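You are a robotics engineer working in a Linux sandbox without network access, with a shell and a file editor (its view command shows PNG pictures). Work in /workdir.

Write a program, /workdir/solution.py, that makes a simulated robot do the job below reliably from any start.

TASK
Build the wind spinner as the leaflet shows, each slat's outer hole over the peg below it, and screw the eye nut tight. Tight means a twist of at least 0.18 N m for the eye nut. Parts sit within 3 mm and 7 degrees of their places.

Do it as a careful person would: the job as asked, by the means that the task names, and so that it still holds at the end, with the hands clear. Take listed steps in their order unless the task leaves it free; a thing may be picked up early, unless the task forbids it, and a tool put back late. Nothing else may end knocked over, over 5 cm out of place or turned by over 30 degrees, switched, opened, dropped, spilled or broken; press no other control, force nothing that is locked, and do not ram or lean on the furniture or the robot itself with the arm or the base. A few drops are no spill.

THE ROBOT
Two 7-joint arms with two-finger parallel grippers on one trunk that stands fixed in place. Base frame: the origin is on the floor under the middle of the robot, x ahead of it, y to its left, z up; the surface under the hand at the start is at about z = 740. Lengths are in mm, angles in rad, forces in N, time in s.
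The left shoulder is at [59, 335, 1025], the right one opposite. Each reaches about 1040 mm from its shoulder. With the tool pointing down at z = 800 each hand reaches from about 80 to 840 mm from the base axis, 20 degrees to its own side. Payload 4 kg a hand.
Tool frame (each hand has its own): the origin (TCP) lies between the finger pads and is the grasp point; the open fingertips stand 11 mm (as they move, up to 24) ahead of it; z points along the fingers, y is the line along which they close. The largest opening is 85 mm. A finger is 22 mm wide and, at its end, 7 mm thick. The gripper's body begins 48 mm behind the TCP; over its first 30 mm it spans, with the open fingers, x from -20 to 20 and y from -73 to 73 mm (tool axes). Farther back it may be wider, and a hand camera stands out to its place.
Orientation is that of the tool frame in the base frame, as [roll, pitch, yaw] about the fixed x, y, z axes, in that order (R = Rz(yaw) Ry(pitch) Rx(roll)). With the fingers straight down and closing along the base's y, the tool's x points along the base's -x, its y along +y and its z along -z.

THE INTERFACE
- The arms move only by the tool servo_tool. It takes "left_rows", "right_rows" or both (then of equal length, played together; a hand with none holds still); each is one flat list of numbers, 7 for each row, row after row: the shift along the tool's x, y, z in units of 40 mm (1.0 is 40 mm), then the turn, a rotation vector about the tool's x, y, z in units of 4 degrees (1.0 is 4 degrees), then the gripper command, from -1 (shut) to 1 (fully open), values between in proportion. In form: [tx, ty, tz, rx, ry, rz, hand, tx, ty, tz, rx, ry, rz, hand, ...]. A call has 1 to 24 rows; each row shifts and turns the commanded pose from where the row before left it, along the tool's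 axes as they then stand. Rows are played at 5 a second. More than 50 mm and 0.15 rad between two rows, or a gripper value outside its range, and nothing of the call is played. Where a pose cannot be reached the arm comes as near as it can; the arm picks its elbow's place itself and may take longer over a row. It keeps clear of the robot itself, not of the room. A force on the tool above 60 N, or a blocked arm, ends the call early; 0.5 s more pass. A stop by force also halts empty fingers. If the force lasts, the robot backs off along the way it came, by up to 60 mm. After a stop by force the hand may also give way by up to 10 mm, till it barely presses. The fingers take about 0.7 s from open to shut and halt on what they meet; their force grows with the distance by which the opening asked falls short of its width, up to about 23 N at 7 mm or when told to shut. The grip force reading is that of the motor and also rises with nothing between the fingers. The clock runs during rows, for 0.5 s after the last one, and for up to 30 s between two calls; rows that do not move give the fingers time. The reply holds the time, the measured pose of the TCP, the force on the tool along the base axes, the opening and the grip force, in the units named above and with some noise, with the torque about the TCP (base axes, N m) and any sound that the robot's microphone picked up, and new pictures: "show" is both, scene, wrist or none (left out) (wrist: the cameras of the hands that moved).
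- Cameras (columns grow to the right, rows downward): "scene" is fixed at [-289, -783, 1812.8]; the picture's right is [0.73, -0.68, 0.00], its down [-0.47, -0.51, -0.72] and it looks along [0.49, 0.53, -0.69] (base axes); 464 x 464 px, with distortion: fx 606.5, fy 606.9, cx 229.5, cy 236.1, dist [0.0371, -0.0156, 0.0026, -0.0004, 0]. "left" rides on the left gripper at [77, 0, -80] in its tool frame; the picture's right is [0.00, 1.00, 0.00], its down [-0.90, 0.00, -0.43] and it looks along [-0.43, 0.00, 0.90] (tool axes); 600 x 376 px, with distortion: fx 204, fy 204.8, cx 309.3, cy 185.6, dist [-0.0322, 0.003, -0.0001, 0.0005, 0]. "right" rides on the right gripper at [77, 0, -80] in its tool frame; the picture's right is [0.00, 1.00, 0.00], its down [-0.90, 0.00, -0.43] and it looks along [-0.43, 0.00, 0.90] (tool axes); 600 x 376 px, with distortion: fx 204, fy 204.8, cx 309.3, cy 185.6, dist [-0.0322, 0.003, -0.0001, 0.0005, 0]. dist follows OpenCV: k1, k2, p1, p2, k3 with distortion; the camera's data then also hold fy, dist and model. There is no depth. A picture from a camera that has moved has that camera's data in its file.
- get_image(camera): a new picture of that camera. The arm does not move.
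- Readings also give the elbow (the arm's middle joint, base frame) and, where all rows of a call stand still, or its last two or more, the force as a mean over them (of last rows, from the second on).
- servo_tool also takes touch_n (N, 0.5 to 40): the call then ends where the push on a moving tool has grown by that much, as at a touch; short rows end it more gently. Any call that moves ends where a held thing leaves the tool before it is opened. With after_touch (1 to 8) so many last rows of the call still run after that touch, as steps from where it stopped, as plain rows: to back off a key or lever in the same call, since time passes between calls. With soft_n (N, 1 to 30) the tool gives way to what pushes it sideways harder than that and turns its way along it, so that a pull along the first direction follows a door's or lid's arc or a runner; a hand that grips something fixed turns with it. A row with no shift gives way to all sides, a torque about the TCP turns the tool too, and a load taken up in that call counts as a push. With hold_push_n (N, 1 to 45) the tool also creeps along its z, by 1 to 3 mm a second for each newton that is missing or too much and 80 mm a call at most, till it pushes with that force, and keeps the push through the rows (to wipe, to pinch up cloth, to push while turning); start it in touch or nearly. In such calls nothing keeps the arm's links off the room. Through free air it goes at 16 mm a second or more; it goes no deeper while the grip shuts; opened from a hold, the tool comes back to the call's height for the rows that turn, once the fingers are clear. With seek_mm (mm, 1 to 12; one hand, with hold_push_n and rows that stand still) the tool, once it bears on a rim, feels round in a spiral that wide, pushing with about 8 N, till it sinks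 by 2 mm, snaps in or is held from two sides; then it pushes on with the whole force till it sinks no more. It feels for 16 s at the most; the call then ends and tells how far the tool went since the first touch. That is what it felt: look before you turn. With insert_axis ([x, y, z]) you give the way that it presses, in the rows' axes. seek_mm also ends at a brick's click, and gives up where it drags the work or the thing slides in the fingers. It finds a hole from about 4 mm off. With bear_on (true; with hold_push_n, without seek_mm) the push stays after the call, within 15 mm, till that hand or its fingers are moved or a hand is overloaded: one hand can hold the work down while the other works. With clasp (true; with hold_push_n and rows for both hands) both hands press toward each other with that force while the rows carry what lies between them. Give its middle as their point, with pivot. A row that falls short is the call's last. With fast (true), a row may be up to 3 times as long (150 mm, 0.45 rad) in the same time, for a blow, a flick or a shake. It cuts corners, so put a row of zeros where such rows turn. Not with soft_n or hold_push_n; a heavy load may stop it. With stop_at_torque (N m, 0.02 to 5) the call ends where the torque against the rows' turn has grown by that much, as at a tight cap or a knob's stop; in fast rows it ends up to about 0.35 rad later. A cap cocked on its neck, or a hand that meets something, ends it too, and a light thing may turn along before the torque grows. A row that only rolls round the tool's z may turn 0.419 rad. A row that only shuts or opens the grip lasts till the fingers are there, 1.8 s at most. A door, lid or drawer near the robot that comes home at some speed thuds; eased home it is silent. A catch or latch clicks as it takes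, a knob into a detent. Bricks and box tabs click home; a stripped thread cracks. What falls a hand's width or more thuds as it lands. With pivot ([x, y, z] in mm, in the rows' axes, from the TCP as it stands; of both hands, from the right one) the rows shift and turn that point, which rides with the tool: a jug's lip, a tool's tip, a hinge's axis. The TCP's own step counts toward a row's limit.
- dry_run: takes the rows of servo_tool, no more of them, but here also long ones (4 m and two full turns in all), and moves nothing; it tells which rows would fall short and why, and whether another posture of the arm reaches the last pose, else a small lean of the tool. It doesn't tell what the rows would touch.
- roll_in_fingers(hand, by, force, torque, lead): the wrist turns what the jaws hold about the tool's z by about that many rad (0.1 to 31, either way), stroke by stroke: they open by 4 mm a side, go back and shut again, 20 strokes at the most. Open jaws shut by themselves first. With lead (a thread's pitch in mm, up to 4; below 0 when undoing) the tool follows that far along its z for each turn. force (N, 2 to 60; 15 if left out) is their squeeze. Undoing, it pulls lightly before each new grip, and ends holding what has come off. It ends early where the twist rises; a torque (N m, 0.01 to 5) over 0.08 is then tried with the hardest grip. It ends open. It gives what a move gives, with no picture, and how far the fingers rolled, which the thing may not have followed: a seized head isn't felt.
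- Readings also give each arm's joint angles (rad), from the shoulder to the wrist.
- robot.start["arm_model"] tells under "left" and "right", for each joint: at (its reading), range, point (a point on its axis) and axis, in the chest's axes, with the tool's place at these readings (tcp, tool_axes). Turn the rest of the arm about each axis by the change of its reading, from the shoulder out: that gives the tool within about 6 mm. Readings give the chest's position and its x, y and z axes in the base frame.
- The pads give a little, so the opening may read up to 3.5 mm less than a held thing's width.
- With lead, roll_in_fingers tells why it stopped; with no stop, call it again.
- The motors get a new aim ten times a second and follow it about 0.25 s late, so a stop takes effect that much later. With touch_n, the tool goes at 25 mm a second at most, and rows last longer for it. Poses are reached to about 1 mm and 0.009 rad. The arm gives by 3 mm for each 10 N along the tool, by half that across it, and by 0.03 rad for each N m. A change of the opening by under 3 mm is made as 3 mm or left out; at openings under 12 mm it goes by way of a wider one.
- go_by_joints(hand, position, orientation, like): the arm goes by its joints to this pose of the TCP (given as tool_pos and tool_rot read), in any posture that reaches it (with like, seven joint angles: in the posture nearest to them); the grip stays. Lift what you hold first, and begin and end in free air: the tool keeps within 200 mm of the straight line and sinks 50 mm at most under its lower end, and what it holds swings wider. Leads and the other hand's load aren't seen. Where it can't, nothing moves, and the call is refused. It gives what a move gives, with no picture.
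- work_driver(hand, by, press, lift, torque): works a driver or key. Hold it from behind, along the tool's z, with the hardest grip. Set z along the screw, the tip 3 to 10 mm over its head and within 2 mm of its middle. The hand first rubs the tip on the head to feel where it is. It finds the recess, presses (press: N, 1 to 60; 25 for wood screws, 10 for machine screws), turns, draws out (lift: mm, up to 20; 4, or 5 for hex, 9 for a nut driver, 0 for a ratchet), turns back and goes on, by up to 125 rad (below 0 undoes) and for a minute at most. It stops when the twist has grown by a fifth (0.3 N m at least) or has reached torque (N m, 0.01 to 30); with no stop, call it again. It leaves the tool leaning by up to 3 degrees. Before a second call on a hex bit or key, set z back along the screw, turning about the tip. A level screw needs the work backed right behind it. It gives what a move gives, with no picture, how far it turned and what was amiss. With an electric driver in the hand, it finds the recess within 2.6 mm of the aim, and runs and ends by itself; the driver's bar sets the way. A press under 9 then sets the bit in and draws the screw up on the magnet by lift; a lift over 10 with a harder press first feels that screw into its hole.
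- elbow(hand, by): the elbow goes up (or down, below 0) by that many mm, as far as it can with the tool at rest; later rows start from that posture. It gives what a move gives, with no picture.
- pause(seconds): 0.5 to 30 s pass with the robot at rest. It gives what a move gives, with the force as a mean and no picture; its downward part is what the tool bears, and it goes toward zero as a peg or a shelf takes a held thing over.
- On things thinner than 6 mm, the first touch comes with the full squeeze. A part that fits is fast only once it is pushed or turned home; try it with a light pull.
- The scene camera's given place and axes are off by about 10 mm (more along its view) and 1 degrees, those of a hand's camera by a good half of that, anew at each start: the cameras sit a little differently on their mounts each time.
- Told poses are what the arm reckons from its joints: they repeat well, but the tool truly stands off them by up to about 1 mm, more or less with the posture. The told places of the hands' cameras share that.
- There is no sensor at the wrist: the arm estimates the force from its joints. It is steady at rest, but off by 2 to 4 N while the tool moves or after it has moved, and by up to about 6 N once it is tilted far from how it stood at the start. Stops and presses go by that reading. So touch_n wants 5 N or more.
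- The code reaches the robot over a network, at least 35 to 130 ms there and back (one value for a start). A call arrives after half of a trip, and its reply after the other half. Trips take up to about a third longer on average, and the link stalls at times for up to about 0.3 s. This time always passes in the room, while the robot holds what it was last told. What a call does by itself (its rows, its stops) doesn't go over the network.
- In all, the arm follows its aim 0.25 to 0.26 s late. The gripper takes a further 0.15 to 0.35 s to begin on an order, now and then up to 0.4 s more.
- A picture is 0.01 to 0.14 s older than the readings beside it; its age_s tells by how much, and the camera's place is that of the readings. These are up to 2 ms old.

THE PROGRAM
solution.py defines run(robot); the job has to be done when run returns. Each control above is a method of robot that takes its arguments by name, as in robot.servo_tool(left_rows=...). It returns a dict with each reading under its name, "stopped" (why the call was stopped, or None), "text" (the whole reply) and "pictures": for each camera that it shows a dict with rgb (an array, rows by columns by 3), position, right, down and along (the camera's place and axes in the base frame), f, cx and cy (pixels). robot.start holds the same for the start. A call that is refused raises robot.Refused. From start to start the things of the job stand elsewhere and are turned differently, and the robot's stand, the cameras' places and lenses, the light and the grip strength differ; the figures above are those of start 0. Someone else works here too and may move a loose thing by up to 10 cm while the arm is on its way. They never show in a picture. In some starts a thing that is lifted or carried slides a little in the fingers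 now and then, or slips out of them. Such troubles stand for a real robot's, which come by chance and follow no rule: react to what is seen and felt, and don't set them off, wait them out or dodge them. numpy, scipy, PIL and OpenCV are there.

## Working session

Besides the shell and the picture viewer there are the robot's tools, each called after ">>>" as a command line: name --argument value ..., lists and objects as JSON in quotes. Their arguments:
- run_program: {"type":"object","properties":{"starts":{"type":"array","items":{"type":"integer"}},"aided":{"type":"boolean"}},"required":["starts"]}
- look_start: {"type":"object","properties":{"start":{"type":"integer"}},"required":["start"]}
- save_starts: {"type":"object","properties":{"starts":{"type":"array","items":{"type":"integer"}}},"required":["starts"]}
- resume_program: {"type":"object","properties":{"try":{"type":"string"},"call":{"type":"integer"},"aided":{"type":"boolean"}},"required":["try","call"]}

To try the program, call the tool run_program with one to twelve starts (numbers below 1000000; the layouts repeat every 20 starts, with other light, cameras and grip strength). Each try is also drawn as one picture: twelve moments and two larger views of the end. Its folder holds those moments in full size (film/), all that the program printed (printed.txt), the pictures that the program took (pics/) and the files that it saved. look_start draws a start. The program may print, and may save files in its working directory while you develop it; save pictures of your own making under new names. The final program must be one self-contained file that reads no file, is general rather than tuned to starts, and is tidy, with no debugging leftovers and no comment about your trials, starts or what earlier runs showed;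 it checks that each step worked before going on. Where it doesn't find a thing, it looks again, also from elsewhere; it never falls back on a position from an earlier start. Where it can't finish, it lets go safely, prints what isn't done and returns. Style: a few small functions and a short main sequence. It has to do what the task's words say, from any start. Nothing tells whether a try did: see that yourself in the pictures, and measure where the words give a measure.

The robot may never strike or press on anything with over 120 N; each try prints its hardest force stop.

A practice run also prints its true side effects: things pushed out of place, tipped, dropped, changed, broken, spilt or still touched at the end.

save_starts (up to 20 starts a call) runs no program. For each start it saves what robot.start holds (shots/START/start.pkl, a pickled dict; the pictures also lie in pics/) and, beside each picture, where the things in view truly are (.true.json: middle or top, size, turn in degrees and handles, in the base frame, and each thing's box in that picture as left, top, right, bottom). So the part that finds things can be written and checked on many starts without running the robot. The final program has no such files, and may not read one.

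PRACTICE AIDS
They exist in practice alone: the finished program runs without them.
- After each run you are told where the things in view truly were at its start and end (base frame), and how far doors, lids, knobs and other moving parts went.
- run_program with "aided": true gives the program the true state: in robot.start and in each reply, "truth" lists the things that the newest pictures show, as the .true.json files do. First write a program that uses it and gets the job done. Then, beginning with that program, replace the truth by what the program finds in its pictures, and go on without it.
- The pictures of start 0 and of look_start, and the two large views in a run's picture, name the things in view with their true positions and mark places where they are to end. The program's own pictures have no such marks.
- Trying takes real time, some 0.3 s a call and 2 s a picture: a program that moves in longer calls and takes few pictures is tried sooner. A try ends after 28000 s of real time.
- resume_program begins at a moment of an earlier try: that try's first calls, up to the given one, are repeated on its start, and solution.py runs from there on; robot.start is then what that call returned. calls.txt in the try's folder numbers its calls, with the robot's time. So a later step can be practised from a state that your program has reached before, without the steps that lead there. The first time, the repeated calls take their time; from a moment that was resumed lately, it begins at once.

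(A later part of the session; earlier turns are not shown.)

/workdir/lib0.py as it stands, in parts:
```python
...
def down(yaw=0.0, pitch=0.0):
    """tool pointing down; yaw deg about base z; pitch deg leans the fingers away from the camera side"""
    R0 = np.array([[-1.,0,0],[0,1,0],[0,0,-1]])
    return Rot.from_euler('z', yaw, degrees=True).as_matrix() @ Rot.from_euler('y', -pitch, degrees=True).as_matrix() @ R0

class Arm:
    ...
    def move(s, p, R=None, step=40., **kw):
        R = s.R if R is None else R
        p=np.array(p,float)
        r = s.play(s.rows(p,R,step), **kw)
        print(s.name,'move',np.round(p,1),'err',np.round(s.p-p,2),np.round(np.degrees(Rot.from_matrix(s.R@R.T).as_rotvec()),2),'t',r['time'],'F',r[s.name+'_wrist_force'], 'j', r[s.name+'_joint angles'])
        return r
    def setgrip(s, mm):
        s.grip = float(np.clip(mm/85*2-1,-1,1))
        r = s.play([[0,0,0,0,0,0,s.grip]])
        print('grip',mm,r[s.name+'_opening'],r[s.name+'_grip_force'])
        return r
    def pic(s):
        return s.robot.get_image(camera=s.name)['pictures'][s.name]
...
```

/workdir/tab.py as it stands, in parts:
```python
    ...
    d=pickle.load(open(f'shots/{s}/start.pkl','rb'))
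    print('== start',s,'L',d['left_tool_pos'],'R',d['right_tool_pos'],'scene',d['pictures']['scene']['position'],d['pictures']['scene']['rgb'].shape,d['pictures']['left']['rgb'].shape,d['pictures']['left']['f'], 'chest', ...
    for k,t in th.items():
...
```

View /workdir/my/z.png

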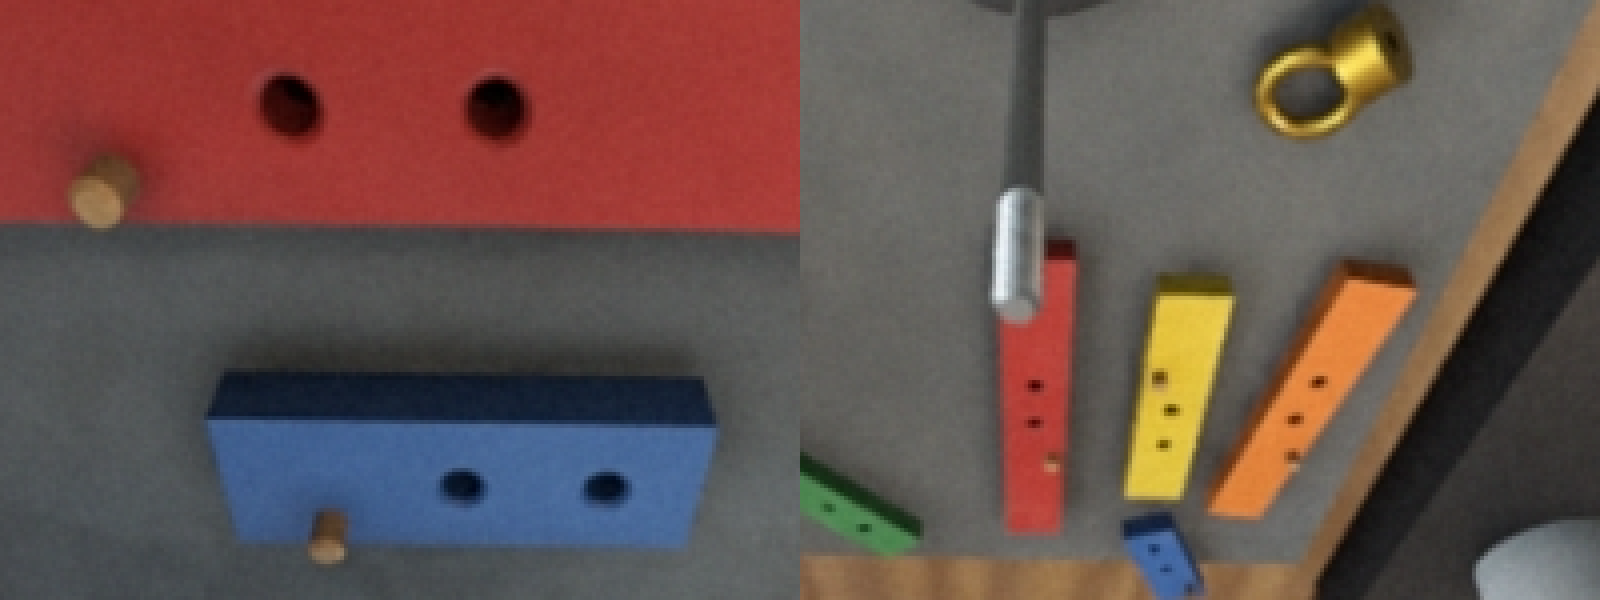

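View /workdir/my/hands.png

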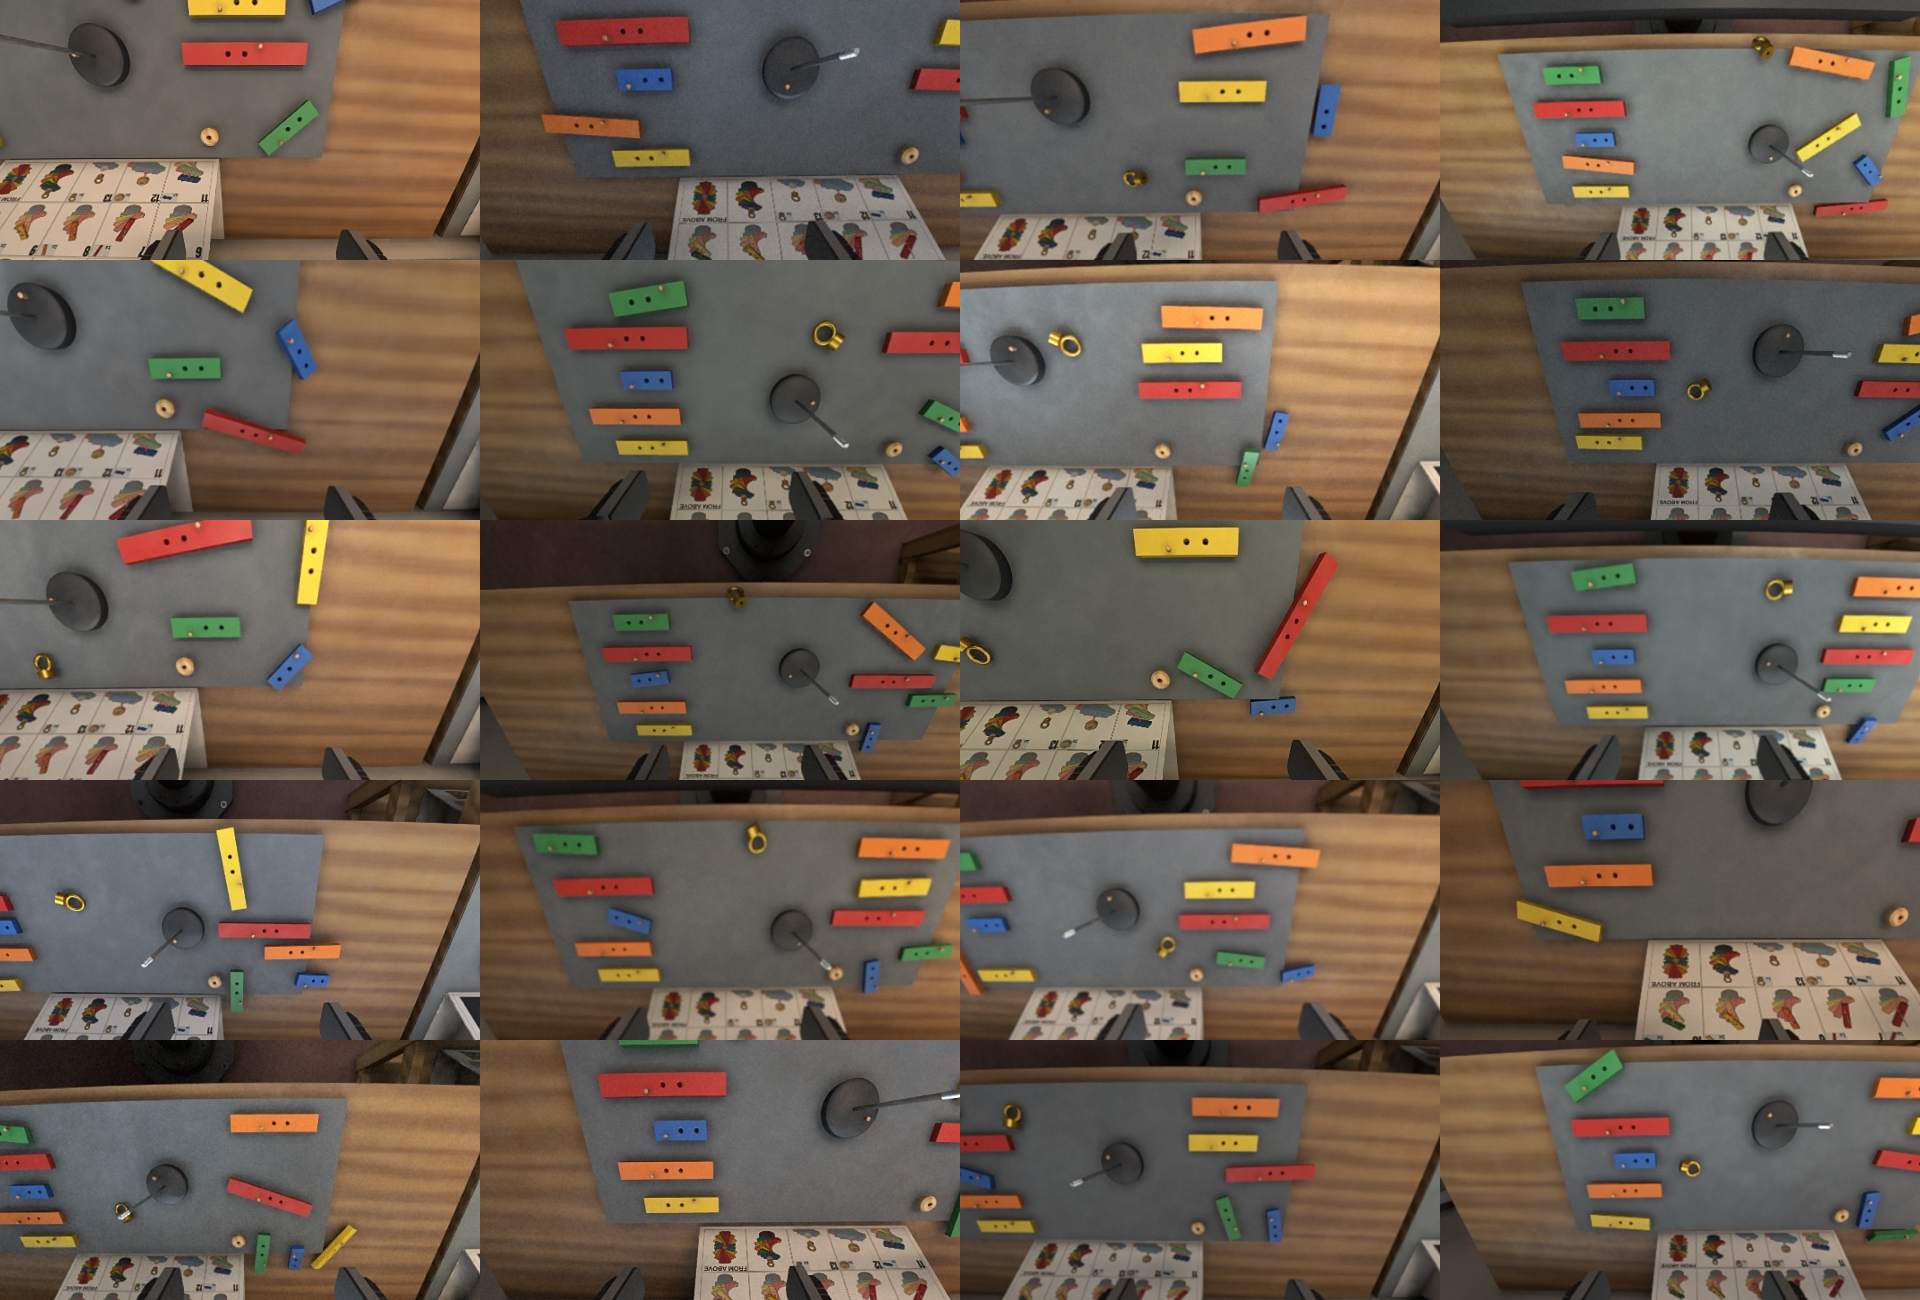

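```bash
cd /workdir; cat > vis0.py <<'E'
import numpy as np, cv2, pickle, json
from scipy.spatial.transform import Rotation as Rot
from scipy.optimize import least_squares
def pose(p=(0,0,0),R=np.eye(3)):
    T=np.eye(4); T[:3,:3]=R; T[:3,3]=p; return T
def twist(v): return pose(v[:3],Rot.from_rotvec(v[3:]).as_matrix())
def rz(d): return Rot.from_euler('z',d,degrees=True).as_matrix()
def ap(T,P): return P@T[:3,:3].T+T[:3,3]
inv=np.linalg.inv
class View:
    def __init__(s,p):
        s.rgb=p['rgb'].astype(np.float32)
        R=Rot.from_matrix(np.c_[p['right'],p['down'],p['along']]).as_matrix()
        s.told=pose(p['position'],R); s.T=s.told.copy()
        s.f=np.array([p['f'],p['fy']]); s.c=np.array([p['cx'],p['cy']]); s.dist=np.array(p['dist'])
    def proj(s,P,T=None):
        Q=ap(inv(s.T if T is None else T),P); x,y=Q[:,0]/Q[:,2],Q[:,1]/Q[:,2]
        k1,k2,p1,p2,k3=s.dist; r=x*x+y*y; g=1+r*(k1+r*(k2+r*k3))
        return np.c_[x*g+2*p1*x*y+p2*(r+2*x*x),y*g+p1*(r+2*y*y)+2*p2*x*y]*s.f+s.c
    def rays(s,uv):
        K=np.array([[s.f[0],0,s.c[0]],[0,s.f[1],s.c[1]],[0,0,1]])
        n=cv2.undistortPointsIter(np.array(uv,float).reshape(-1,1,2),K,s.dist,None,None,(3,30,1e-9)).reshape(-1,2)
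        return np.c_[n,np.ones(len(n))]@s.T[:3,:3].T
    def onplane(s,uv,z):
        d=s.rays(uv); return s.T[:3,3]+d*((z-s.T[2,3])/d[:,2])[:,None]
def edge_search(v,uv,n,reach):
    o=np.arange(-reach-1.5,reach+1.51,0.5); t=np.c_[-n[:,1],n[:,0]]
    prof=0
    for a in (-0.8,0,0.8):
        g=(uv+a*t)[:,None]+o[None,:,None]*n[:,None]
        prof=prof+cv2.remap(v.rgb,g.astype(np.float32),None,cv2.INTER_CUBIC)/3
    d=np.linalg.norm(prof[:,3:]-prof[:,:-3],axis=2); o=(o[3:]+o[:-3])/2
    sc=d*np.exp(-0.5*(o/reach)**2)
    pk=(d[:,1:-1]>=d[:,2:])&(d[:,1:-1]>d[:,:-2])
    i=np.argmax(sc[:,1:-1]*pk,1)+1; k=np.arange(len(i))
    a,b,c=d[k,i-1],d[k,i],d[k,i+1]
    off=o[i]+0.5*0.5*(a-c)/np.minimum(a-2*b+c,-1e-6)
    h,w=v.rgb.shape[:2]
    ok=pk[k,i-1]&(b>8)&(uv[:,0]>8)&(uv[:,0]<w-8)&(uv[:,1]>8)&(uv[:,1]<h-8)
    return np.where(ok,off,0),ok,b
def line(a,b,n):
    a,b=np.array(a,float),np.array(b,float); t=(np.arange(n)+.5)/n
    return a+t[:,None]*(b-a),np.tile((b-a)/np.linalg.norm(b-a),(n,1))
def circ(c,r,n,a0=0,a1=2*np.pi):
    a=a0+(np.arange(n)+.5)/n*(a1-a0)
    return np.array(c)+r*np.c_[np.cos(a),np.sin(a),0*a],np.c_[-np.sin(a),np.cos(a),0*a]
def draw(v,uvs,S=4,box=None):
    im=cv2.resize((255*(v.rgb/255)**0.8).astype(np.uint8)[:,:,::-1],None,fx=S,fy=S,interpolation=cv2.INTER_CUBIC)
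    for uv,col in uvs:
        for p in uv:
            if np.isfinite(p).all() and abs(p).max()<2000: cv2.circle(im,(int((p[0]+.5)*S*16-8),int((p[1]+.5)*S*16-8)),16,col,-1,cv2.LINE_AA,4)
    if box is not None: im=im[box[1]*S:box[3]*S,box[0]*S:box[2]*S]
    return im
E
cat > geo.py <<'E'
from vis0 import *
import sys
hand=sys.argv[1]
ps=[p for p in pickle.load(open('runs/005_start0/cal.pkl','rb')) if p['hand']==hand]
if hand=='right': ps=[p for i,p in enumerate(ps) if i not in (4,7,8)]+pickle.load(open('runs/004_start0/close.pkl','rb'))[:3]
V=[View(p) for p in ps]
th=[t for t in json.load(open('shots/0/pics/000_scene.true.json'))['things'] if 'slat' in t['name'] and (t['centre'][1]>0)==(hand=='left')]
Ls=[t['size'][0] for t in th]
# x: cam6, z, W, H, hole r, hole d, peg x,y,h,r, dL, slats
x=np.r_[np.zeros(6),768,28,13,4,24,-22.55,-8.2,8,3,0,np.array([[t['centre'][0],t['centre'][1],np.radians(t['yaw']+180)] for t in th]).ravel()]
def model(x,L,eye):
    W,H,hr,hd,px,py,ph,pr,dL=x[7:16]; a=(L+dL)/2; b=W/2
    c=[(a,b),(-a,b),(-a,-b),(a,-b)]; out=[]; kind=[]
    for i in range(4):
        p,q=c[i],c[(i+1)%4]; n=int(L/5) if i%2==0 else 5
        out.append(line((*p,0),(*q,0),n)); kind+=[0]*n
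        nrm=[(0,1),(-1,0),(0,-1),(1,0)][i]
        if np.dot(nrm,eye[:2]-np.array(nrm)*[L/2,14])>0.35*np.linalg.norm(eye): out.append(line((*p,-H),(*q,-H),n)); kind+=[1]*n
    out+= [circ((0,0,0),hr,12),circ((hd,0,0),hr,12),circ((px,py,ph),pr,12)]; kind+=[2]*24+[3]*12
    return np.vstack([o[0] for o in out]),np.vstack([o[1] for o in out]),np.array(kind)
def Tof(x,j): s=x[16+3*j:19+3*j]; return pose((s[0],s[1],x[6]),rz(np.degrees(s[2])))
for reach in (8,6,4,3,2,2,1.5):
    obs=[]
    for v in V:
        v.T=v.told@twist(x[:6])
        for j,L in enumerate(Ls):
            T=Tof(x,j); eye=ap(inv(T),v.T[:3,3]); P,t,kind=model(x,L,eye)
            Q=ap(inv(v.T)@T,P)
            if Q[:,2].min()<50 or np.linalg.norm(Q,axis=1).mean()>330 or np.abs(Q[:,:2]/Q[:,2:]).max()>1.3: continue
            uv=v.proj(ap(T,P)); d=v.proj(ap(T,P+0.1*t))-uv; d/=np.linalg.norm(d,axis=1)[:,None]; n=np.c_[d[:,1],-d[:,0]]
            off,ok,b=edge_search(v,uv,n,reach)
            ok&=~((uv[:,1]>215)&(abs(uv[:,0]-309)>70))
            if reach>3: ok&=kind==0
            obs.append((v,j,eye,uv+off[:,None]*n,n,ok,kind))
    def res(y):
        r=[]
        for v,j,eye,m,n,ok,kind in obs:
            P=model(y,Ls[j],eye)[0]
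            r.append((((v.proj(ap(Tof(y,j),P),v.told@twist(y[:6]))-m)*n).sum(1))[ok])
        return np.concatenate(r+[(y[7:16]-x[7:16])*(100 if reach>3 else 0.01)])
    s=least_squares(res,x,loss='cauchy',f_scale=reach/4,x_scale=np.r_[1,1,1,.005,.005,.005,np.ones(len(x)-6)],max_nfev=12); x=s.x
    print(reach,'med',np.median(abs(s.fun)).round(3),'cam',x[:3].round(2),np.degrees(x[3:6]).round(3),'geo',x[6:16].round(2))
print(np.c_[x[16:].reshape(-1,3)*[1,1,180/np.pi],[t['centre'][:2]+[t['yaw']+180] for t in th]].round(2))
for v in V:
    r=[];N=[]
    for vv,j,eye,m,n,ok,kind in obs:
        if vv is v:
            P=model(x,Ls[j],eye)[0]; e=((v.proj(ap(Tof(x,j),P))-m)*n).sum(1); r.append(e[ok]); N.append(n[ok])
    r=np.concatenate(r);N=np.vstack(N); sh=np.linalg.lstsq(N,r,rcond=None)[0]
    print(len(r),np.median(abs(r)).round(2),sh.round(2),np.median(abs(r-N@sh)).round(2))
pickle.dump(x,open(f'my/geo_{hand}.pkl','wb'))
v=V[-1] if hand=='right' else V[3]
cv2.imwrite('my/z.png',draw(v,[(v.proj(ap(Tof(x,j),model(x,Ls[j],eye)[0])),(255,255,255)) for vv,j,eye,m,n,ok,kind in obs if vv is v],4,(130,20,490,250)))
E
python3 geo.py left; python3 geo.py right
```

```text
8 med 0.428 cam [-2.92  0.39  0.39] [ 0.086 -0.88  -0.053] geo [767.94  28.02  13.     4.    24.   -22.55  -8.2    8.     3.     0.  ]
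6 med 0.119 cam [-6.54 -0.93  3.04] [-0.168  0.15   0.01 ] geo [767.31  28.03  13.     4.    24.   -22.55  -8.2    8.     3.     0.  ]
4 med 0.125 cam [-6.57 -0.95  3.05] [-0.173  0.16   0.02 ] geo [767.32  28.03  13.     4.    24.   -22.55  -8.2    8.     3.     0.  ]
3 med 0.151 cam [-6.51 -0.95  3.34] [-0.169  0.145  0.026] geo [ 7.671e+02  2.806e+01  1.233e+01  3.350e+00  2.399e+01 -2.256e+01
 -8.200e+00  7.400e+00  2.620e+00 -2.000e-01]
2 med 0.154 cam [-6.49 -0.93  3.32] [-0.166  0.142  0.009] geo [ 7.6713e+02  2.8060e+01  1.2360e+01  3.3500e+00  2.4000e+01 -2.2580e+01
 -8.2100e+00  7.3200e+00  2.6400e+00 -2.2000e-01]
2 med 0.155 cam [-6.49 -0.93  3.32] [-0.166  0.143  0.009] geo [ 7.6713e+02  2.8060e+01  1.2360e+01  3.3500e+00  2.4000e+01 -2.2580e+01
 -8.2100e+00  7.3300e+00  2.6500e+00 -2.2000e-01]
1.5 med 0.153 cam [-6.49 -0.92  3.31] [-0.166  0.143  0.001] geo [ 7.6715e+02  2.8060e+01  1.2390e+01  3.3500e+00  2.4010e+01 -2.2590e+01
 -8.1900e+00  7.2900e+00  2.6800e+00 -2.3000e-01]
[[309.2  307.53 292.92 309.   307.   293.  ]
 [326.07 170.79  90.01 326.   170.    90.  ]
 [386.06 180.82 269.97 386.   180.   270.  ]
 [270.23 174.86 260.92 270.   174.   261.  ]
 [492.83 251.73 131.55 493.   251.   132.  ]]
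402 0.1 [0.06 0.02] 0.09
577 0.17 [ 0.2  -0.02] 0.15
432 0.13 [ 0.06 -0.07] 0.1
453 0.18 [-0.08  0.05] 0.16
517 0.14 [ 0.1  -0.09] 0.13
458 0.17 [ 0.33 -0.01] 0.16
418 0.19 [0.11 0.09] 0.17
479 0.18 [-0.26  0.22] 0.15
452 0.16 [-0.03  0.03] 0.15
499 0.14 [-0.15 -0.04] 0.11
8 med 0.507 cam [3.69 2.67 3.98] [ 0.59  -0.046 -0.707] geo [768.13  28.12  13.     4.    24.   -22.55  -8.2    8.     3.     0.  ]
6 med 0.197 cam [3.14 3.09 5.88] [ 0.641  0.174 -0.77 ] geo [767.82  28.12  13.     4.    24.   -22.55  -8.2    8.     3.     0.  ]
4 med 0.157 cam [3.11 3.05 6.21] [ 0.65   0.191 -0.831] geo [767.52  28.13  13.     4.    24.   -22.55  -8.2    8.     3.     0.  ]
3 med 0.178 cam [3.17 3.01 6.34] [ 0.64   0.183 -0.839] geo [ 7.6735e+02  2.8190e+01  1.2510e+01  3.2800e+00  2.3930e+01 -2.2420e+01
 -8.2200e+00  7.4300e+00  2.7800e+00 -1.5000e-01]
2 med 0.176 cam [3.18 3.   6.39] [ 0.638  0.18  -0.847] geo [ 7.6732e+02  2.8190e+01  1.2500e+01  3.2700e+00  2.3910e+01 -2.2420e+01
 -8.2200e+00  7.3600e+00  2.8300e+00 -1.8000e-01]
2 med 0.176 cam [3.18 3.   6.39] [ 0.638  0.181 -0.847] geo [ 7.6732e+02  2.8190e+01  1.2500e+01  3.2700e+00  2.3910e+01 -2.2420e+01
 -8.2200e+00  7.3500e+00  2.8300e+00 -1.8000e-01]
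1.5 med 0.176 cam [3.17 2.98 6.41] [ 0.635  0.184 -0.863] geo [ 7.6731e+02  2.8190e+01  1.2510e+01  3.2800e+00  2.3910e+01 -2.2420e+01
 -8.2200e+00  7.3200e+00  2.8400e+00 -1.8000e-01]
[[ 266.28 -339.21  270.07  266.   -340.    270.  ]
 [ 449.   -448.39  170.14  449.   -449.    170.  ]
 [ 326.19 -339.13   89.96  326.   -340.     90.  ]
 [ 506.31 -329.3   269.84  506.   -330.    270.  ]
 [ 386.21 -319.22   89.93  386.   -320.     90.  ]]
284 0.16 [-0.03  0.01] 0.15
456 0.22 [0.34 0.13] 0.16
479 0.14 [-0.09 -0.03] 0.14
461 0.18 [-0.04  0.05] 0.18
529 0.18 [ 0.09 -0.05] 0.18
420 0.19 [ 0.08 -0.03] 0.21
432 0.15 [-0.01 -0.05] 0.15
395 0.18 [-0.13  0.04] 0.17
330 0.17 [-0.11  0.15] 0.17
266 0.45 [ 0.22 -0.48] 0.22
```

View /workdir/my/z.png

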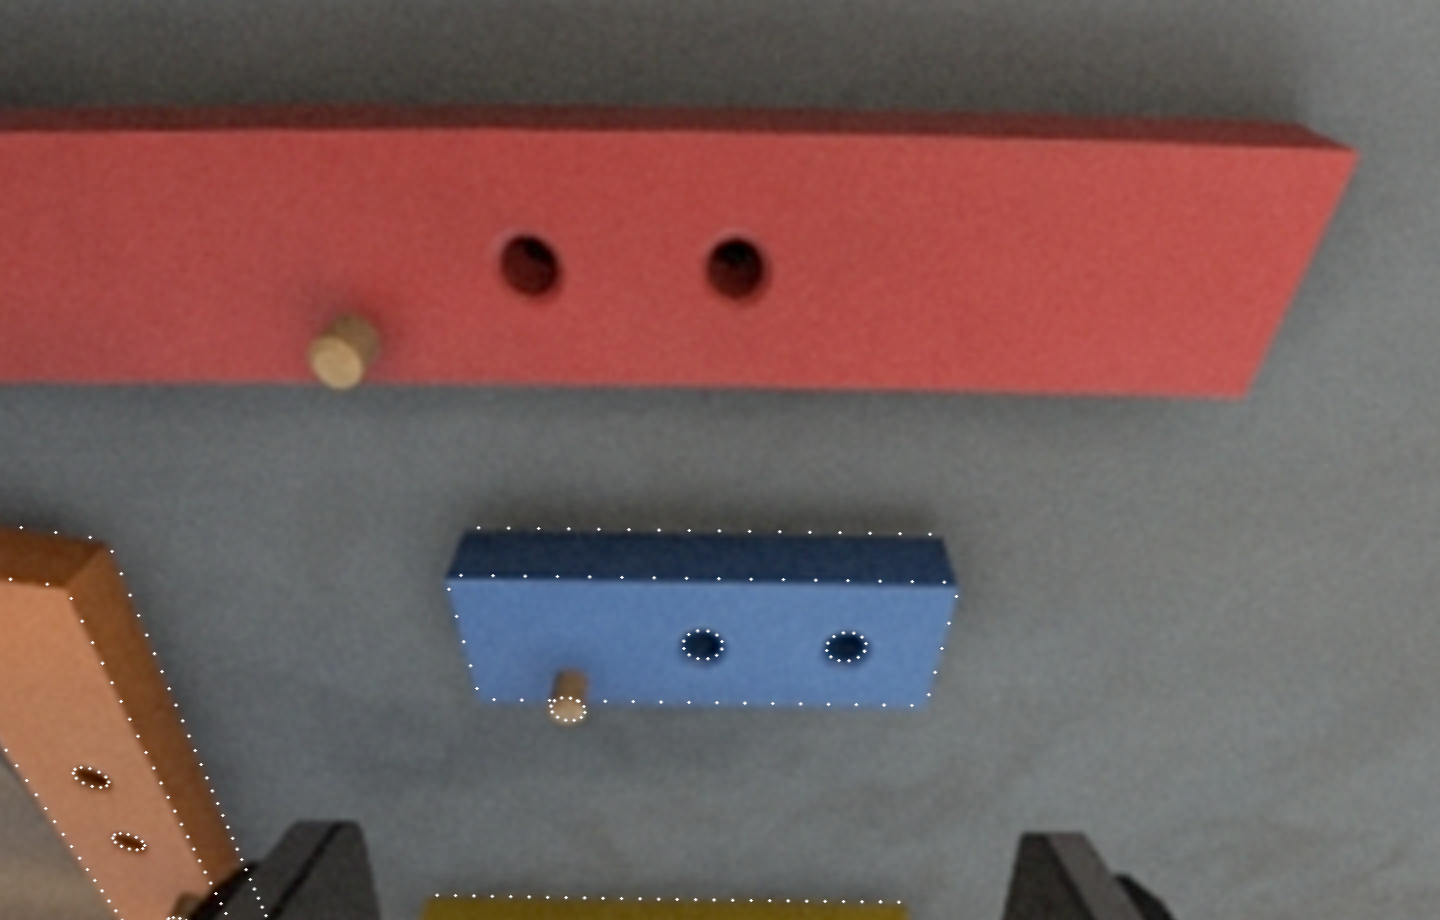

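```bash
cd /workdir; cat > geo2.py <<'E'
from vis0 import *
np.set_printoptions(suppress=True,linewidth=200)
ps=pickle.load(open('runs/004_start0/close.pkl','rb'))
cal={h:pickle.load(open(f'my/geo_{h}.pkl','rb'))[:6] for h in ('left','right')}
V=[View(p) for p in ps]
for i,v in enumerate(V): v.T=v.told@twist(cal['right' if i<7 else 'left'])
def cyl(eye,r,z0,z1,c=(0,0),n=6,m=12,rims=(1,1)):
    d=eye[:2]-c; a=np.arctan2(d[1],d[0]); h=np.arccos(min(r/np.linalg.norm(d),1)); out=[]
    for s in (1,-1):
        q=np.array(c)+r*np.array([np.cos(a+s*h),np.sin(a+s*h)]); out.append(line((*q,z0),(*q,z1),n))
    for z,full,use in ((z0,eye[2]<z0,rims[0]),(z1,eye[2]>z1,rims[1])):
        if use: out.append(circ((*c,z),r,2*m) if full else circ((*c,z),r,2*m,a-h,a+h))
    return out
def torus(eye,R,r,zc,n=20):
    a=np.linspace(-0.9,np.pi+0.9,n); c=np.c_[R*np.cos(a),0*a,zc+R*np.sin(a)]; t=np.c_[-np.sin(a),0*a,np.cos(a)]
    o=np.cross(t,eye-c); o/=np.linalg.norm(o,axis=1)[:,None]
    return [(c+r*o,t),(c-r*o,t)]
def fit(views,Tof,model,x,reaches,name,fixed=lambda reach:[]):
    for reach in reaches:
        obs=[]
        def pts(y,v):
            T=Tof(y); o=model(y,ap(inv(T),v.T[:3,3])); P=np.vstack([a for a,b in o]);t=np.vstack([b for a,b in o])
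            return ap(T,P),t@T[:3,:3].T
        for v in views:
            P,t=pts(x,v); uv=v.proj(P); d=v.proj(P+0.1*t)-uv; d/=np.linalg.norm(d,axis=1)[:,None]; n=np.c_[d[:,1],-d[:,0]]
            off,ok,b=edge_search(v,uv,n,reach); obs.append((v,uv+off[:,None]*n,n,ok))
        def res(y): return np.concatenate([((v.proj(pts(y,v)[0])-m)*n).sum(1)[ok] for v,m,n,ok in obs]+[(y-x)*0.02,(y-x)[fixed(reach)]*100])
        s=least_squares(res,x,loss='cauchy',f_scale=reach/4,max_nfev=20); x=s.x
    print(name,np.median(abs(s.fun)).round(2),x.round(2))
    ims=[]
    for v in views:
        uv=v.proj(pts(x,v)[0]); c=np.clip(np.median(uv,0).astype(int),60,[540,316])
        ims.append(draw(v,[(uv,(255,0,255))],4,(c[0]-60,c[1]-60,c[0]+60,c[1]+60)))
    return x,ims
allims=[]
# rod: x,y,foot top z,foot h, foot r, shaft r, top z, thread len, thread r, peg ang, peg h
x,ims=fit(V[3:6],lambda y:pose((y[0],y[1],0)),lambda y,e:cyl(e,y[4],y[2]-y[3],y[2])+cyl(e,y[5],y[2],y[6]-y[7],n=20,rims=(0,0))+cyl(e,y[8],y[6]-y[7],y[6],m=6)+cyl(e,3,y[2],y[2]+y[10],c=24*np.array([np.cos(np.radians(y[9])),np.sin(np.radians(y[9]))]),n=2,m=5),np.array([387.2,-34.2,773,18,40,3,933.5,20,3,266,8]),(5,4,3,2,2,1.5),'rod'); allims+=ims
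x,ims=fit(V[10:],lambda y:pose((y[0],y[1],754.7)),lambda y,e:cyl(e,y[2],4,y[3],rims=(0,1))+[circ((0,0,18),y[4],20),circ((0,0,y[5]),y[6],12)],np.array([506.2,120.8,15,14,11,17,3.5]),(3,2,2,1.5),'bead'); allims+=ims
def Tn(y): return pose(y[:3],Rot.from_euler('ZYZ',y[3:6],degrees=True).as_matrix())
x,ims=fit([V[6],V[7],V[8],V[9]],Tn,lambda y,e:cyl(e,y[6],0,y[7])+torus(e,y[8],y[9],y[10]),np.array([286,9,767,50,107,90,12,14,13,3,29]),(8,8,6,5,4,3,2,2,1.5),'nut',lambda r:[6,7,8,9,10] if r>5 else []); allims+=ims
cv2.imwrite('my/z.png',np.vstack([np.hstack(allims[:4]),np.hstack(allims[4:8])]))
E
python3 geo2.py
```

```text
rod 0.25 [386.75 -34.21 772.18  18.01  39.9    2.42 933.49  21.92   2.02 266.15  11.05]
bead 0.08 [506.61 120.75  14.79  13.94  10.98  16.99   3.27]
nut 0.37 [286.88  10.51 770.04  47.83 106.56  90.8   11.26  12.08  13.28   1.82  27.1 ]
```

View /workdir/my/z.png

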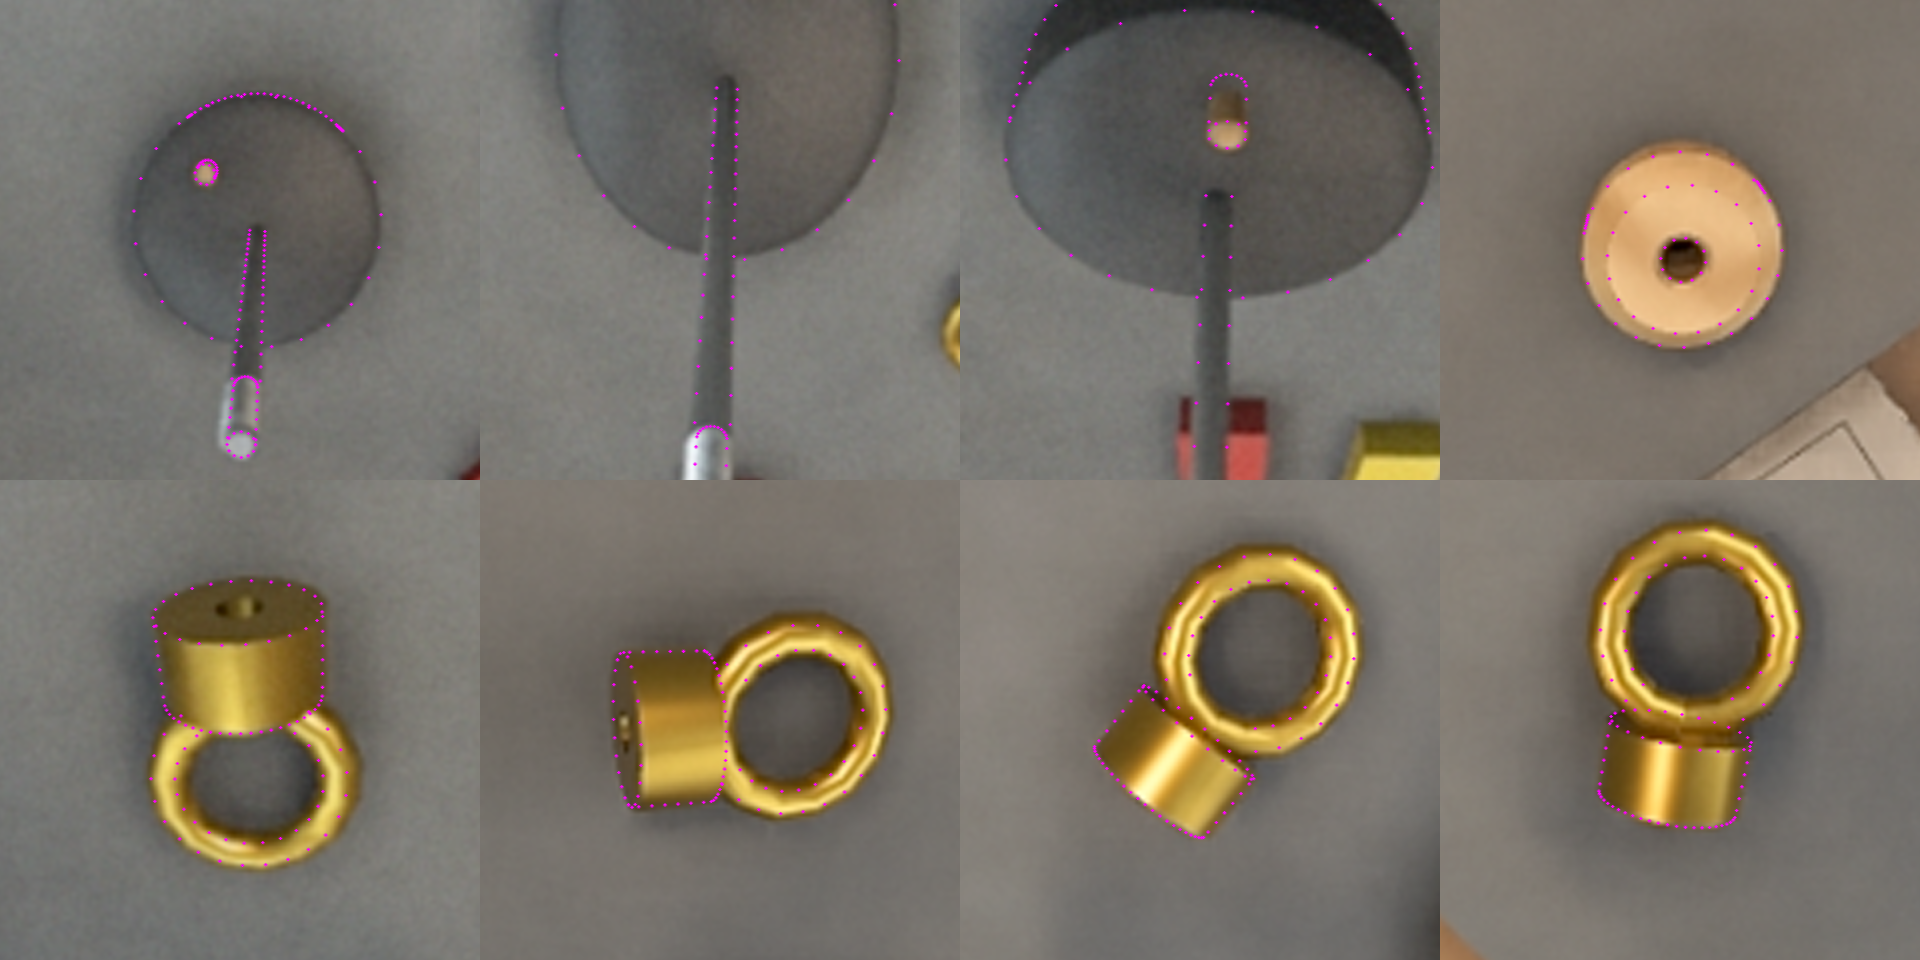

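```bash
cd /workdir; cat > col.py <<'E'
from vis0 import *
np.set_printoptions(suppress=True,linewidth=200,precision=2)
import collections
S=collections.defaultdict(list)
for s in range(20):
    d=pickle.load(open(f'shots/{s}/start.pkl','rb'))
    for c in ('left','right'):
        v=View(d['pictures'][c]); th=json.load(open(f'shots/{s}/pics/000_{c}.true.json'))['things']
        b=[t for t in th if 'board' in t['name']][0]['centre']
        def samp(P):
            uv=v.proj(np.array(P,float)); ok=(uv[:,0]>3)&(uv[:,0]<596)&(uv[:,1]>3)&(uv[:,1]<215)
            uv=uv[ok].round().astype(int); return cv2.blur(v.rgb,(2,2))[uv[:,1],uv[:,0]]
        g=np.stack(np.meshgrid(np.arange(-140,141,10),np.arange(-380,381,10),[8]),-1).reshape(-1,3)
        w=np.median(samp(g+b),0); S['white'].append(w)
        hsv=lambda x: cv2.cvtColor((x/w).astype(np.float32).reshape(-1,1,3),cv2.COLOR_RGB2HSV).reshape(-1,3)
        g=np.stack(np.meshgrid(np.arange(-140,250,10),np.r_[-560:-480:10,480:560:10],[-7]),-1).reshape(-1,3)
        x=samp(g+b)
        if len(x)>20: S['table'].append(hsv(x))
        for t in th:
            if 'slat' in t['name'] and t['tilt']==0:
                a=np.linspace(-1,1,15)*(t['size'][0]/2-12); P=t['centre']+np.c_[a,0*a,0*a+2]@rz(t['yaw']).T
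                x=samp(P)
                if len(x)>10 and np.linalg.norm(P[7]-v.T[:3,3])<480: S[t['name']].append(hsv(np.median(x,0)))
            if t['name'] in('pine bead','eye nut'):
                l,tp,r,bt=t['box']
                if l>0 and r<600 and tp>0 and bt<215:
                    x=hsv(v.rgb[tp:bt,l:r].reshape(-1,3)); x=x[x[:,1]>0.3]
                    if len(x)>30: S[t['name']].append(np.median(x,0)[None])
for k,x in S.items():
    x=np.vstack(x)
    if k!='white': x[:,0]=(x[:,0]+30)%360-30
    print(k,len(x)); print(np.percentile(x,[0.5,5,50,95,99.5],axis=0).T)
E
python3 col.py
```

```text
Traceback (most recent call last):
  File "/workdir/col.py", line 25, in <module>
    l,tp,r,bt=t['box']
              ~^^^^^^^
KeyError: 'box'
```

```bash
cd /workdir; cat lib0.py > solution.py; cat >> solution.py <<'E'

def run(robot):
    st={'r':robot.start}
    L=Arm(robot,'left',st); Rr=Arm(robot,'right',st)
    def dry(a,rows):
        r=robot.dry_run(**{a.name+'_rows':[float(x) for row in rows for x in row]}); print({k:v for k,v in r.items()})
    dry(L,[[0,0,1,0,0,0,1]])
    dry(L,[[0,0,0,0,0,30/4,1]]*4)
    dry(L,[[0,0,0,0,0,-90/4,1]]*4)
    dry(L,[[7,0,0,0,0,0,1],[0,3,6,0,0,0,1]])
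    # picture of the left hand from the right camera
    L.move([430,120,1000],down(0))
    pics=[]
    R=down(90,45)
    Rr.move([400,-200,1100],down(0)); Rr.move([430,-170,1130],down(90,0)); Rr.move([430,-100,1130],down(90,55))
    for g in (85,45,28):
        L.setgrip(g); p=Rr.pic(); p['other']=(L.p,L.R); pics.append(p)
    L.move([430,120,1000],down(45)); L.move([430,120,1000],down(90))
    for g in (85,45,28,0):
        L.setgrip(g); p=Rr.pic(); p['other']=(L.p,L.R); pics.append(p)
    print(st['r']['text'])
    pickle.dump(pics,open('hand.pkl','wb'))
    r=robot.go_by_joints(hand='right',position=[400,-300,1080],orientation=[3.1416,0,3.1416]); print(r['text']); st['r']=r
    r=robot.go_by_joints(hand='right',position=[400,-300,1080],orientation=[3.1416,0,0.5]); print(r['text']); st['r']=r
E
```

```text
(no output)
```

>>> run_program --starts '[0]'

```text
start 0: the program ran to its end; ended at 30 s after 26 calls; force stops 0; side effects: none; picture: runs/006_start0/film.png
truly, at the start (base frame, mm): spinner rod middle [387.0, -35.0, 845.0], turned 86.0 degrees; blue slat middle [309.0, 307.0, 765.0], turned 113.0 degrees; green slat middle [266.0, -340.0, 765.0], turned 90.0 degrees; yellow slat middle [326.0, 170.0, 765.0], turned -90.0 degrees; orange slat middle [449.0, -449.0, 765.0], turned -10.0 degrees; red slat middle [386.0, 180.0, 765.0], turned 90.0 degrees; red slat middle [326.0, -340.0, 765.0], turned -90.0 degrees; orange slat middle [270.0, 174.0, 765.0], turned 81.0 degrees; yellow slat middle [506.0, -330.0, 765.0], turned 90.0 degrees; green slat middle [493.0, 251.0, 765.0], turned -48.0 degrees; blue slat middle [386.0, -320.0, 765.0], turned -90.0 degrees; pine bead middle [506.0, 120.0, 764.0], turned -90.0 degrees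; eye nut middle [300.0, 26.0, 764.0], turned 140.0 degrees; wind spinner leaflet middle [648.0, -80.0, 873.0], turned -90.0 degrees; grey work board middle [386.0, -80.0, 747.0], turned -90.0 degrees
truly, at the end (base frame, mm): spinner rod middle [387.0, -35.0, 845.0], turned 86.0 degrees; blue slat middle [309.0, 307.0, 765.0], turned 113.0 degrees; green slat middle [266.0, -340.0, 765.0], turned 90.0 degrees; yellow slat middle [326.0, 170.0, 765.0], turned -90.0 degrees; orange slat middle [449.0, -449.0, 765.0], turned -10.0 degrees; red slat middle [386.0, 180.0, 765.0], turned 90.0 degrees; red slat middle [326.0, -340.0, 765.0], turned -90.0 degrees; orange slat middle [270.0, 174.0, 765.0], turned 81.0 degrees; yellow slat middle [506.0, -330.0, 765.0], turned 90.0 degrees; green slat middle [493.0, 251.0, 765.0], turned -48.0 degrees; blue slat middle [386.0, -320.0, 765.0], turned -90.0 degrees; pine bead middle [506.0, 120.0, 764.0], turned -90.0 degrees; eye nut middle [300.0, 26.0, 764.0], turned 140.0 degrees; grey work board middle [386.0, -80.0, 747.0], turned -90.0 degrees; wind spinner leaflet middle [648.0, -80.0, 873.0], turned -90.0 degrees
133, 0.375, -0.538, 1.606, 0.201, 1.218, 1.648]
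left move [ 430.  120. 1000.] err [ 0.6  0.8 -0.7] [-0.23  0.09 -0.01] t 14.5 F [0.1, 0.6, 0.8] j [0.239, 0.349, -0.372, 1.614, 0.129, 1.203, 0.934]
grip 85 84.9 0.0
grip 45 45.0 0.0
grip 28 27.9 0.0
grip 0 0.0 18.4
time: 20.2
left_tool_pos: [430.5, 120.6, 999.4]
left_tool_rot: [3.14, -0.004, -1.569]
left_wrist_force: [0.3, 0.7, 1.0]
left_mean force: [0.29, 0.67, 0.88]
left_moment: [0.01, 0.05, -0.14]
left_opening: 0.0
left_grip_force: 18.4
left_joint angles: [0.239, 0.349, -0.372, 1.614, 0.129, 1.203, 0.932]
left_elbow: [199.0, 301.9, 1421.1]
right_tool_pos: [430.7, -100.3, 1130.2]
right_tool_rot: [3.138, 0.963, -1.574]
right_wrist_force: [-4.6, -0.4, 2.1]
right_mean force: [-4.6, -0.48, 2.16]
right_moment: [-0.27, -0.1, -0.65]
right_opening: 85.2
right_grip_force: 0.1
right_joint angles: [-0.305, 1.595, -2.768, 1.784, 1.279, 1.768, 3.065]
right_elbow: [456.0, -472.9, 1017.0]
left joints allow a turn about the tool's z of: [3.142, -5.236]
chest position: [0.0, 0.1, 1025.0]
chest axes: [[1.0, 0.0, 0.0], [0.0, 1.0, 0.0], [0.0, 0.0, 1.0]]
time: 23.6
left_tool_pos: [430.5, 120.5, 999.4]
left_tool_rot: [3.14, -0.004, -1.569]
left_wrist_force: [0.4, 0.5, 0.8]
left_moment: [-0.08, 0.07, -0.08]
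left_opening: 0.0
left_grip_force: 18.6
left_joint angles: [0.239, 0.349, -0.372, 1.614, 0.129, 1.203, 0.932]
left_elbow: [199.0, 301.9, 1421.1]
right_tool_pos: [399.4, -300.1, 1080.3]
right_tool_rot: [3.14, 0.002, 3.138]
right_wrist_force: [-1.9, 2.3, -0.2]
right_moment: [-0.42, -0.36, -0.06]
right_opening: 85.2
right_grip_force: 0.0
right_joint angles: [-0.897, 0.738, -1.876, 1.648, 0.707, 1.714, 2.185]
right_elbow: [223.0, -557.1, 1339.9]
chest position: [0.0, 0.1, 1025.0]
chest axes: [[1.0, 0.0, 0.0], [0.0, 1.0, 0.0], [0.0, 0.0, 1.0]]
time: 29.6
left_tool_pos: [430.5, 120.6, 999.4]
left_tool_rot: [3.14, -0.004, -1.569]
left_wrist_force: [0.1, 0.1, 0.5]
left_moment: [0.07, -0.12, -0.13]
left_opening: 0.0
left_grip_force: 18.9
left_joint angles: [0.239, 0.349, -0.372, 1.614, 0.129, 1.203, 0.932]
left_elbow: [199.0, 301.9, 1421.1]
right_tool_pos: [399.7, -300.4, 1080.1]
right_tool_rot: [-3.14, -0.004, 0.501]
right_wrist_force: [-4.3, 1.3, -1.5]
right_moment: [-0.14, -0.63, -0.03]
right_opening: 85.2
right_grip_force: 0.1
right_joint angles: [-0.208, 0.086, -0.316, 1.665, 0.024, 1.393, 0.389]
right_elbow: [92.0, -342.9, 1444.0]
chest position: [0.0, 0.1, 1025.0]
chest axes: [[1.0, 0.0, 0.0], [0.0, 1.0, 0.0], [0.0, 0.0, 1.0]]
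```

```bash
cd /workdir; head -4 runs/006_start0/printed.txt | cut -c1-900; sed -i "s/if t\['name'\] in('pine bead','eye nut'):/if t['name'] in('pine bead','eye nut') and 'box' in t:/" col.py; python3 col.py; cat > hd.py <<'E'
from vis0 import *
ps=pickle.load(open('runs/006_start0/hand.pkl','rb')); cal=pickle.load(open('my/geo_right.pkl','rb'))[:6]
ims=[]
for i in (0,2,3,5):
    p=ps[i]; v=View(p); v.T=v.told@twist(cal); T=pose(*p['other'])
    a=np.arange(-120,121,20.); z=np.arange(-220,41,20.)
    G=np.array([[x,0,zz] if i<3 else [0,x,zz] for x in a for zz in z])
    im=draw(v,[(v.proj(ap(T,G)),(0,255,255)),(v.proj(ap(T,np.array([[0,0,0.],[77,0,-80]]))),(0,0,255))],2,(150,0,470,376)); ims.append(im[::-1,::-1])
cv2.imwrite('my/z.png',np.hstack([ims[0],ims[2],ims[3]]))
E
python3 hd.py
```

```text
{'stopped': None, 'text': 'every row is in reach', 'every row is in reach': '', 'pictures': {}}
{'stopped': None, 'text': 'left hand would fall short: row 3, 4 (row 3: joint 6, 7 at its end (1 is at the shoulder); short by 1.0 mm and 0.401 rad; another posture of the arm reaches the last pose)', 'left hand would fall short': 'row 3, 4 (row 3: joint 6, 7 at its end (1 is at the shoulder); short by 1.0 mm and 0.401 rad; another posture of the arm reaches the last pose)', 'pictures': {}}
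{'stopped': None, 'text': 'every row is in reach', 'every row is in reach': '', 'pictures': {}}
{'stopped': None, 'text': 'left hand would fall short: row 2 (row 2: joint 4 at its end (1 is at the shoulder); short by 87.0 mm and 0.0 rad; no clear posture reaches the last pose from here; it does with the tool turned by [-0.192, 0.192, 0.0] rad about the base axes)', 'left hand would fall short': 'row 2 (row 2: joint 4 at its end (1 is at the shoulder); short by 87.0 mm and 0.0 rad; no clear posture reaches the last pose from here; it does with the tool turned by [-0.192, 0.192, 0.0] rad about the base axes)', 'pictures': {}}
white 40
[[ 73.24  76.44  93.38 115.4  118.75]
 [ 76.04  78.2   92.75 117.01 121.48]
 [ 73.09  74.74  90.25 111.59 114.86]]
table 13446
[[22.29 24.23 27.31 30.54 32.26]
 [ 0.32  0.37  0.44  0.49  0.52]
 [ 0.89  0.99  1.4   1.81  2.  ]]
yellow slat 30
[[44.05 44.59 46.44 50.27 55.72]
 [ 0.28  0.61  0.7   0.73  0.74]
 [ 1.06  1.9   2.3   2.59  2.7 ]]
red slat 37
[[-1.54  1.3   1.9   2.96  3.14]
 [ 0.46  0.62  0.67  0.72  0.73]
 [ 1.1   1.66  1.87  2.05  2.08]]
green slat 30
[[122.76 124.95 129.46 132.4  134.36]
 [  0.38   0.39   0.45   0.49   0.49]
 [  1.2    1.26   1.38   1.52   1.54]]
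pine bead 36
[[30.54 31.13 31.97 32.67 32.85]
 [ 0.36  0.37  0.41  0.43  0.43]
 [ 1.54  1.59  1.76  1.98  2.  ]]
blue slat 31
[[216.67 217.07 218.45 219.7  220.24]
 [  0.48   0.53   0.6    0.66   0.66]
 [  1.29   1.47   1.6    1.72   1.75]]
eye nut 30
[[36.94 37.81 41.23 43.2  44.49]
 [ 0.52  0.54  0.62  0.68  0.72]
 [ 0.69  0.82  1.04  1.29  1.41]]
orange slat 27
[[19.4  19.83 21.84 26.16 29.16]
 [ 0.54  0.6   0.69  0.73  0.75]
 [ 1.16  1.81  2.1   2.5   2.56]]
```

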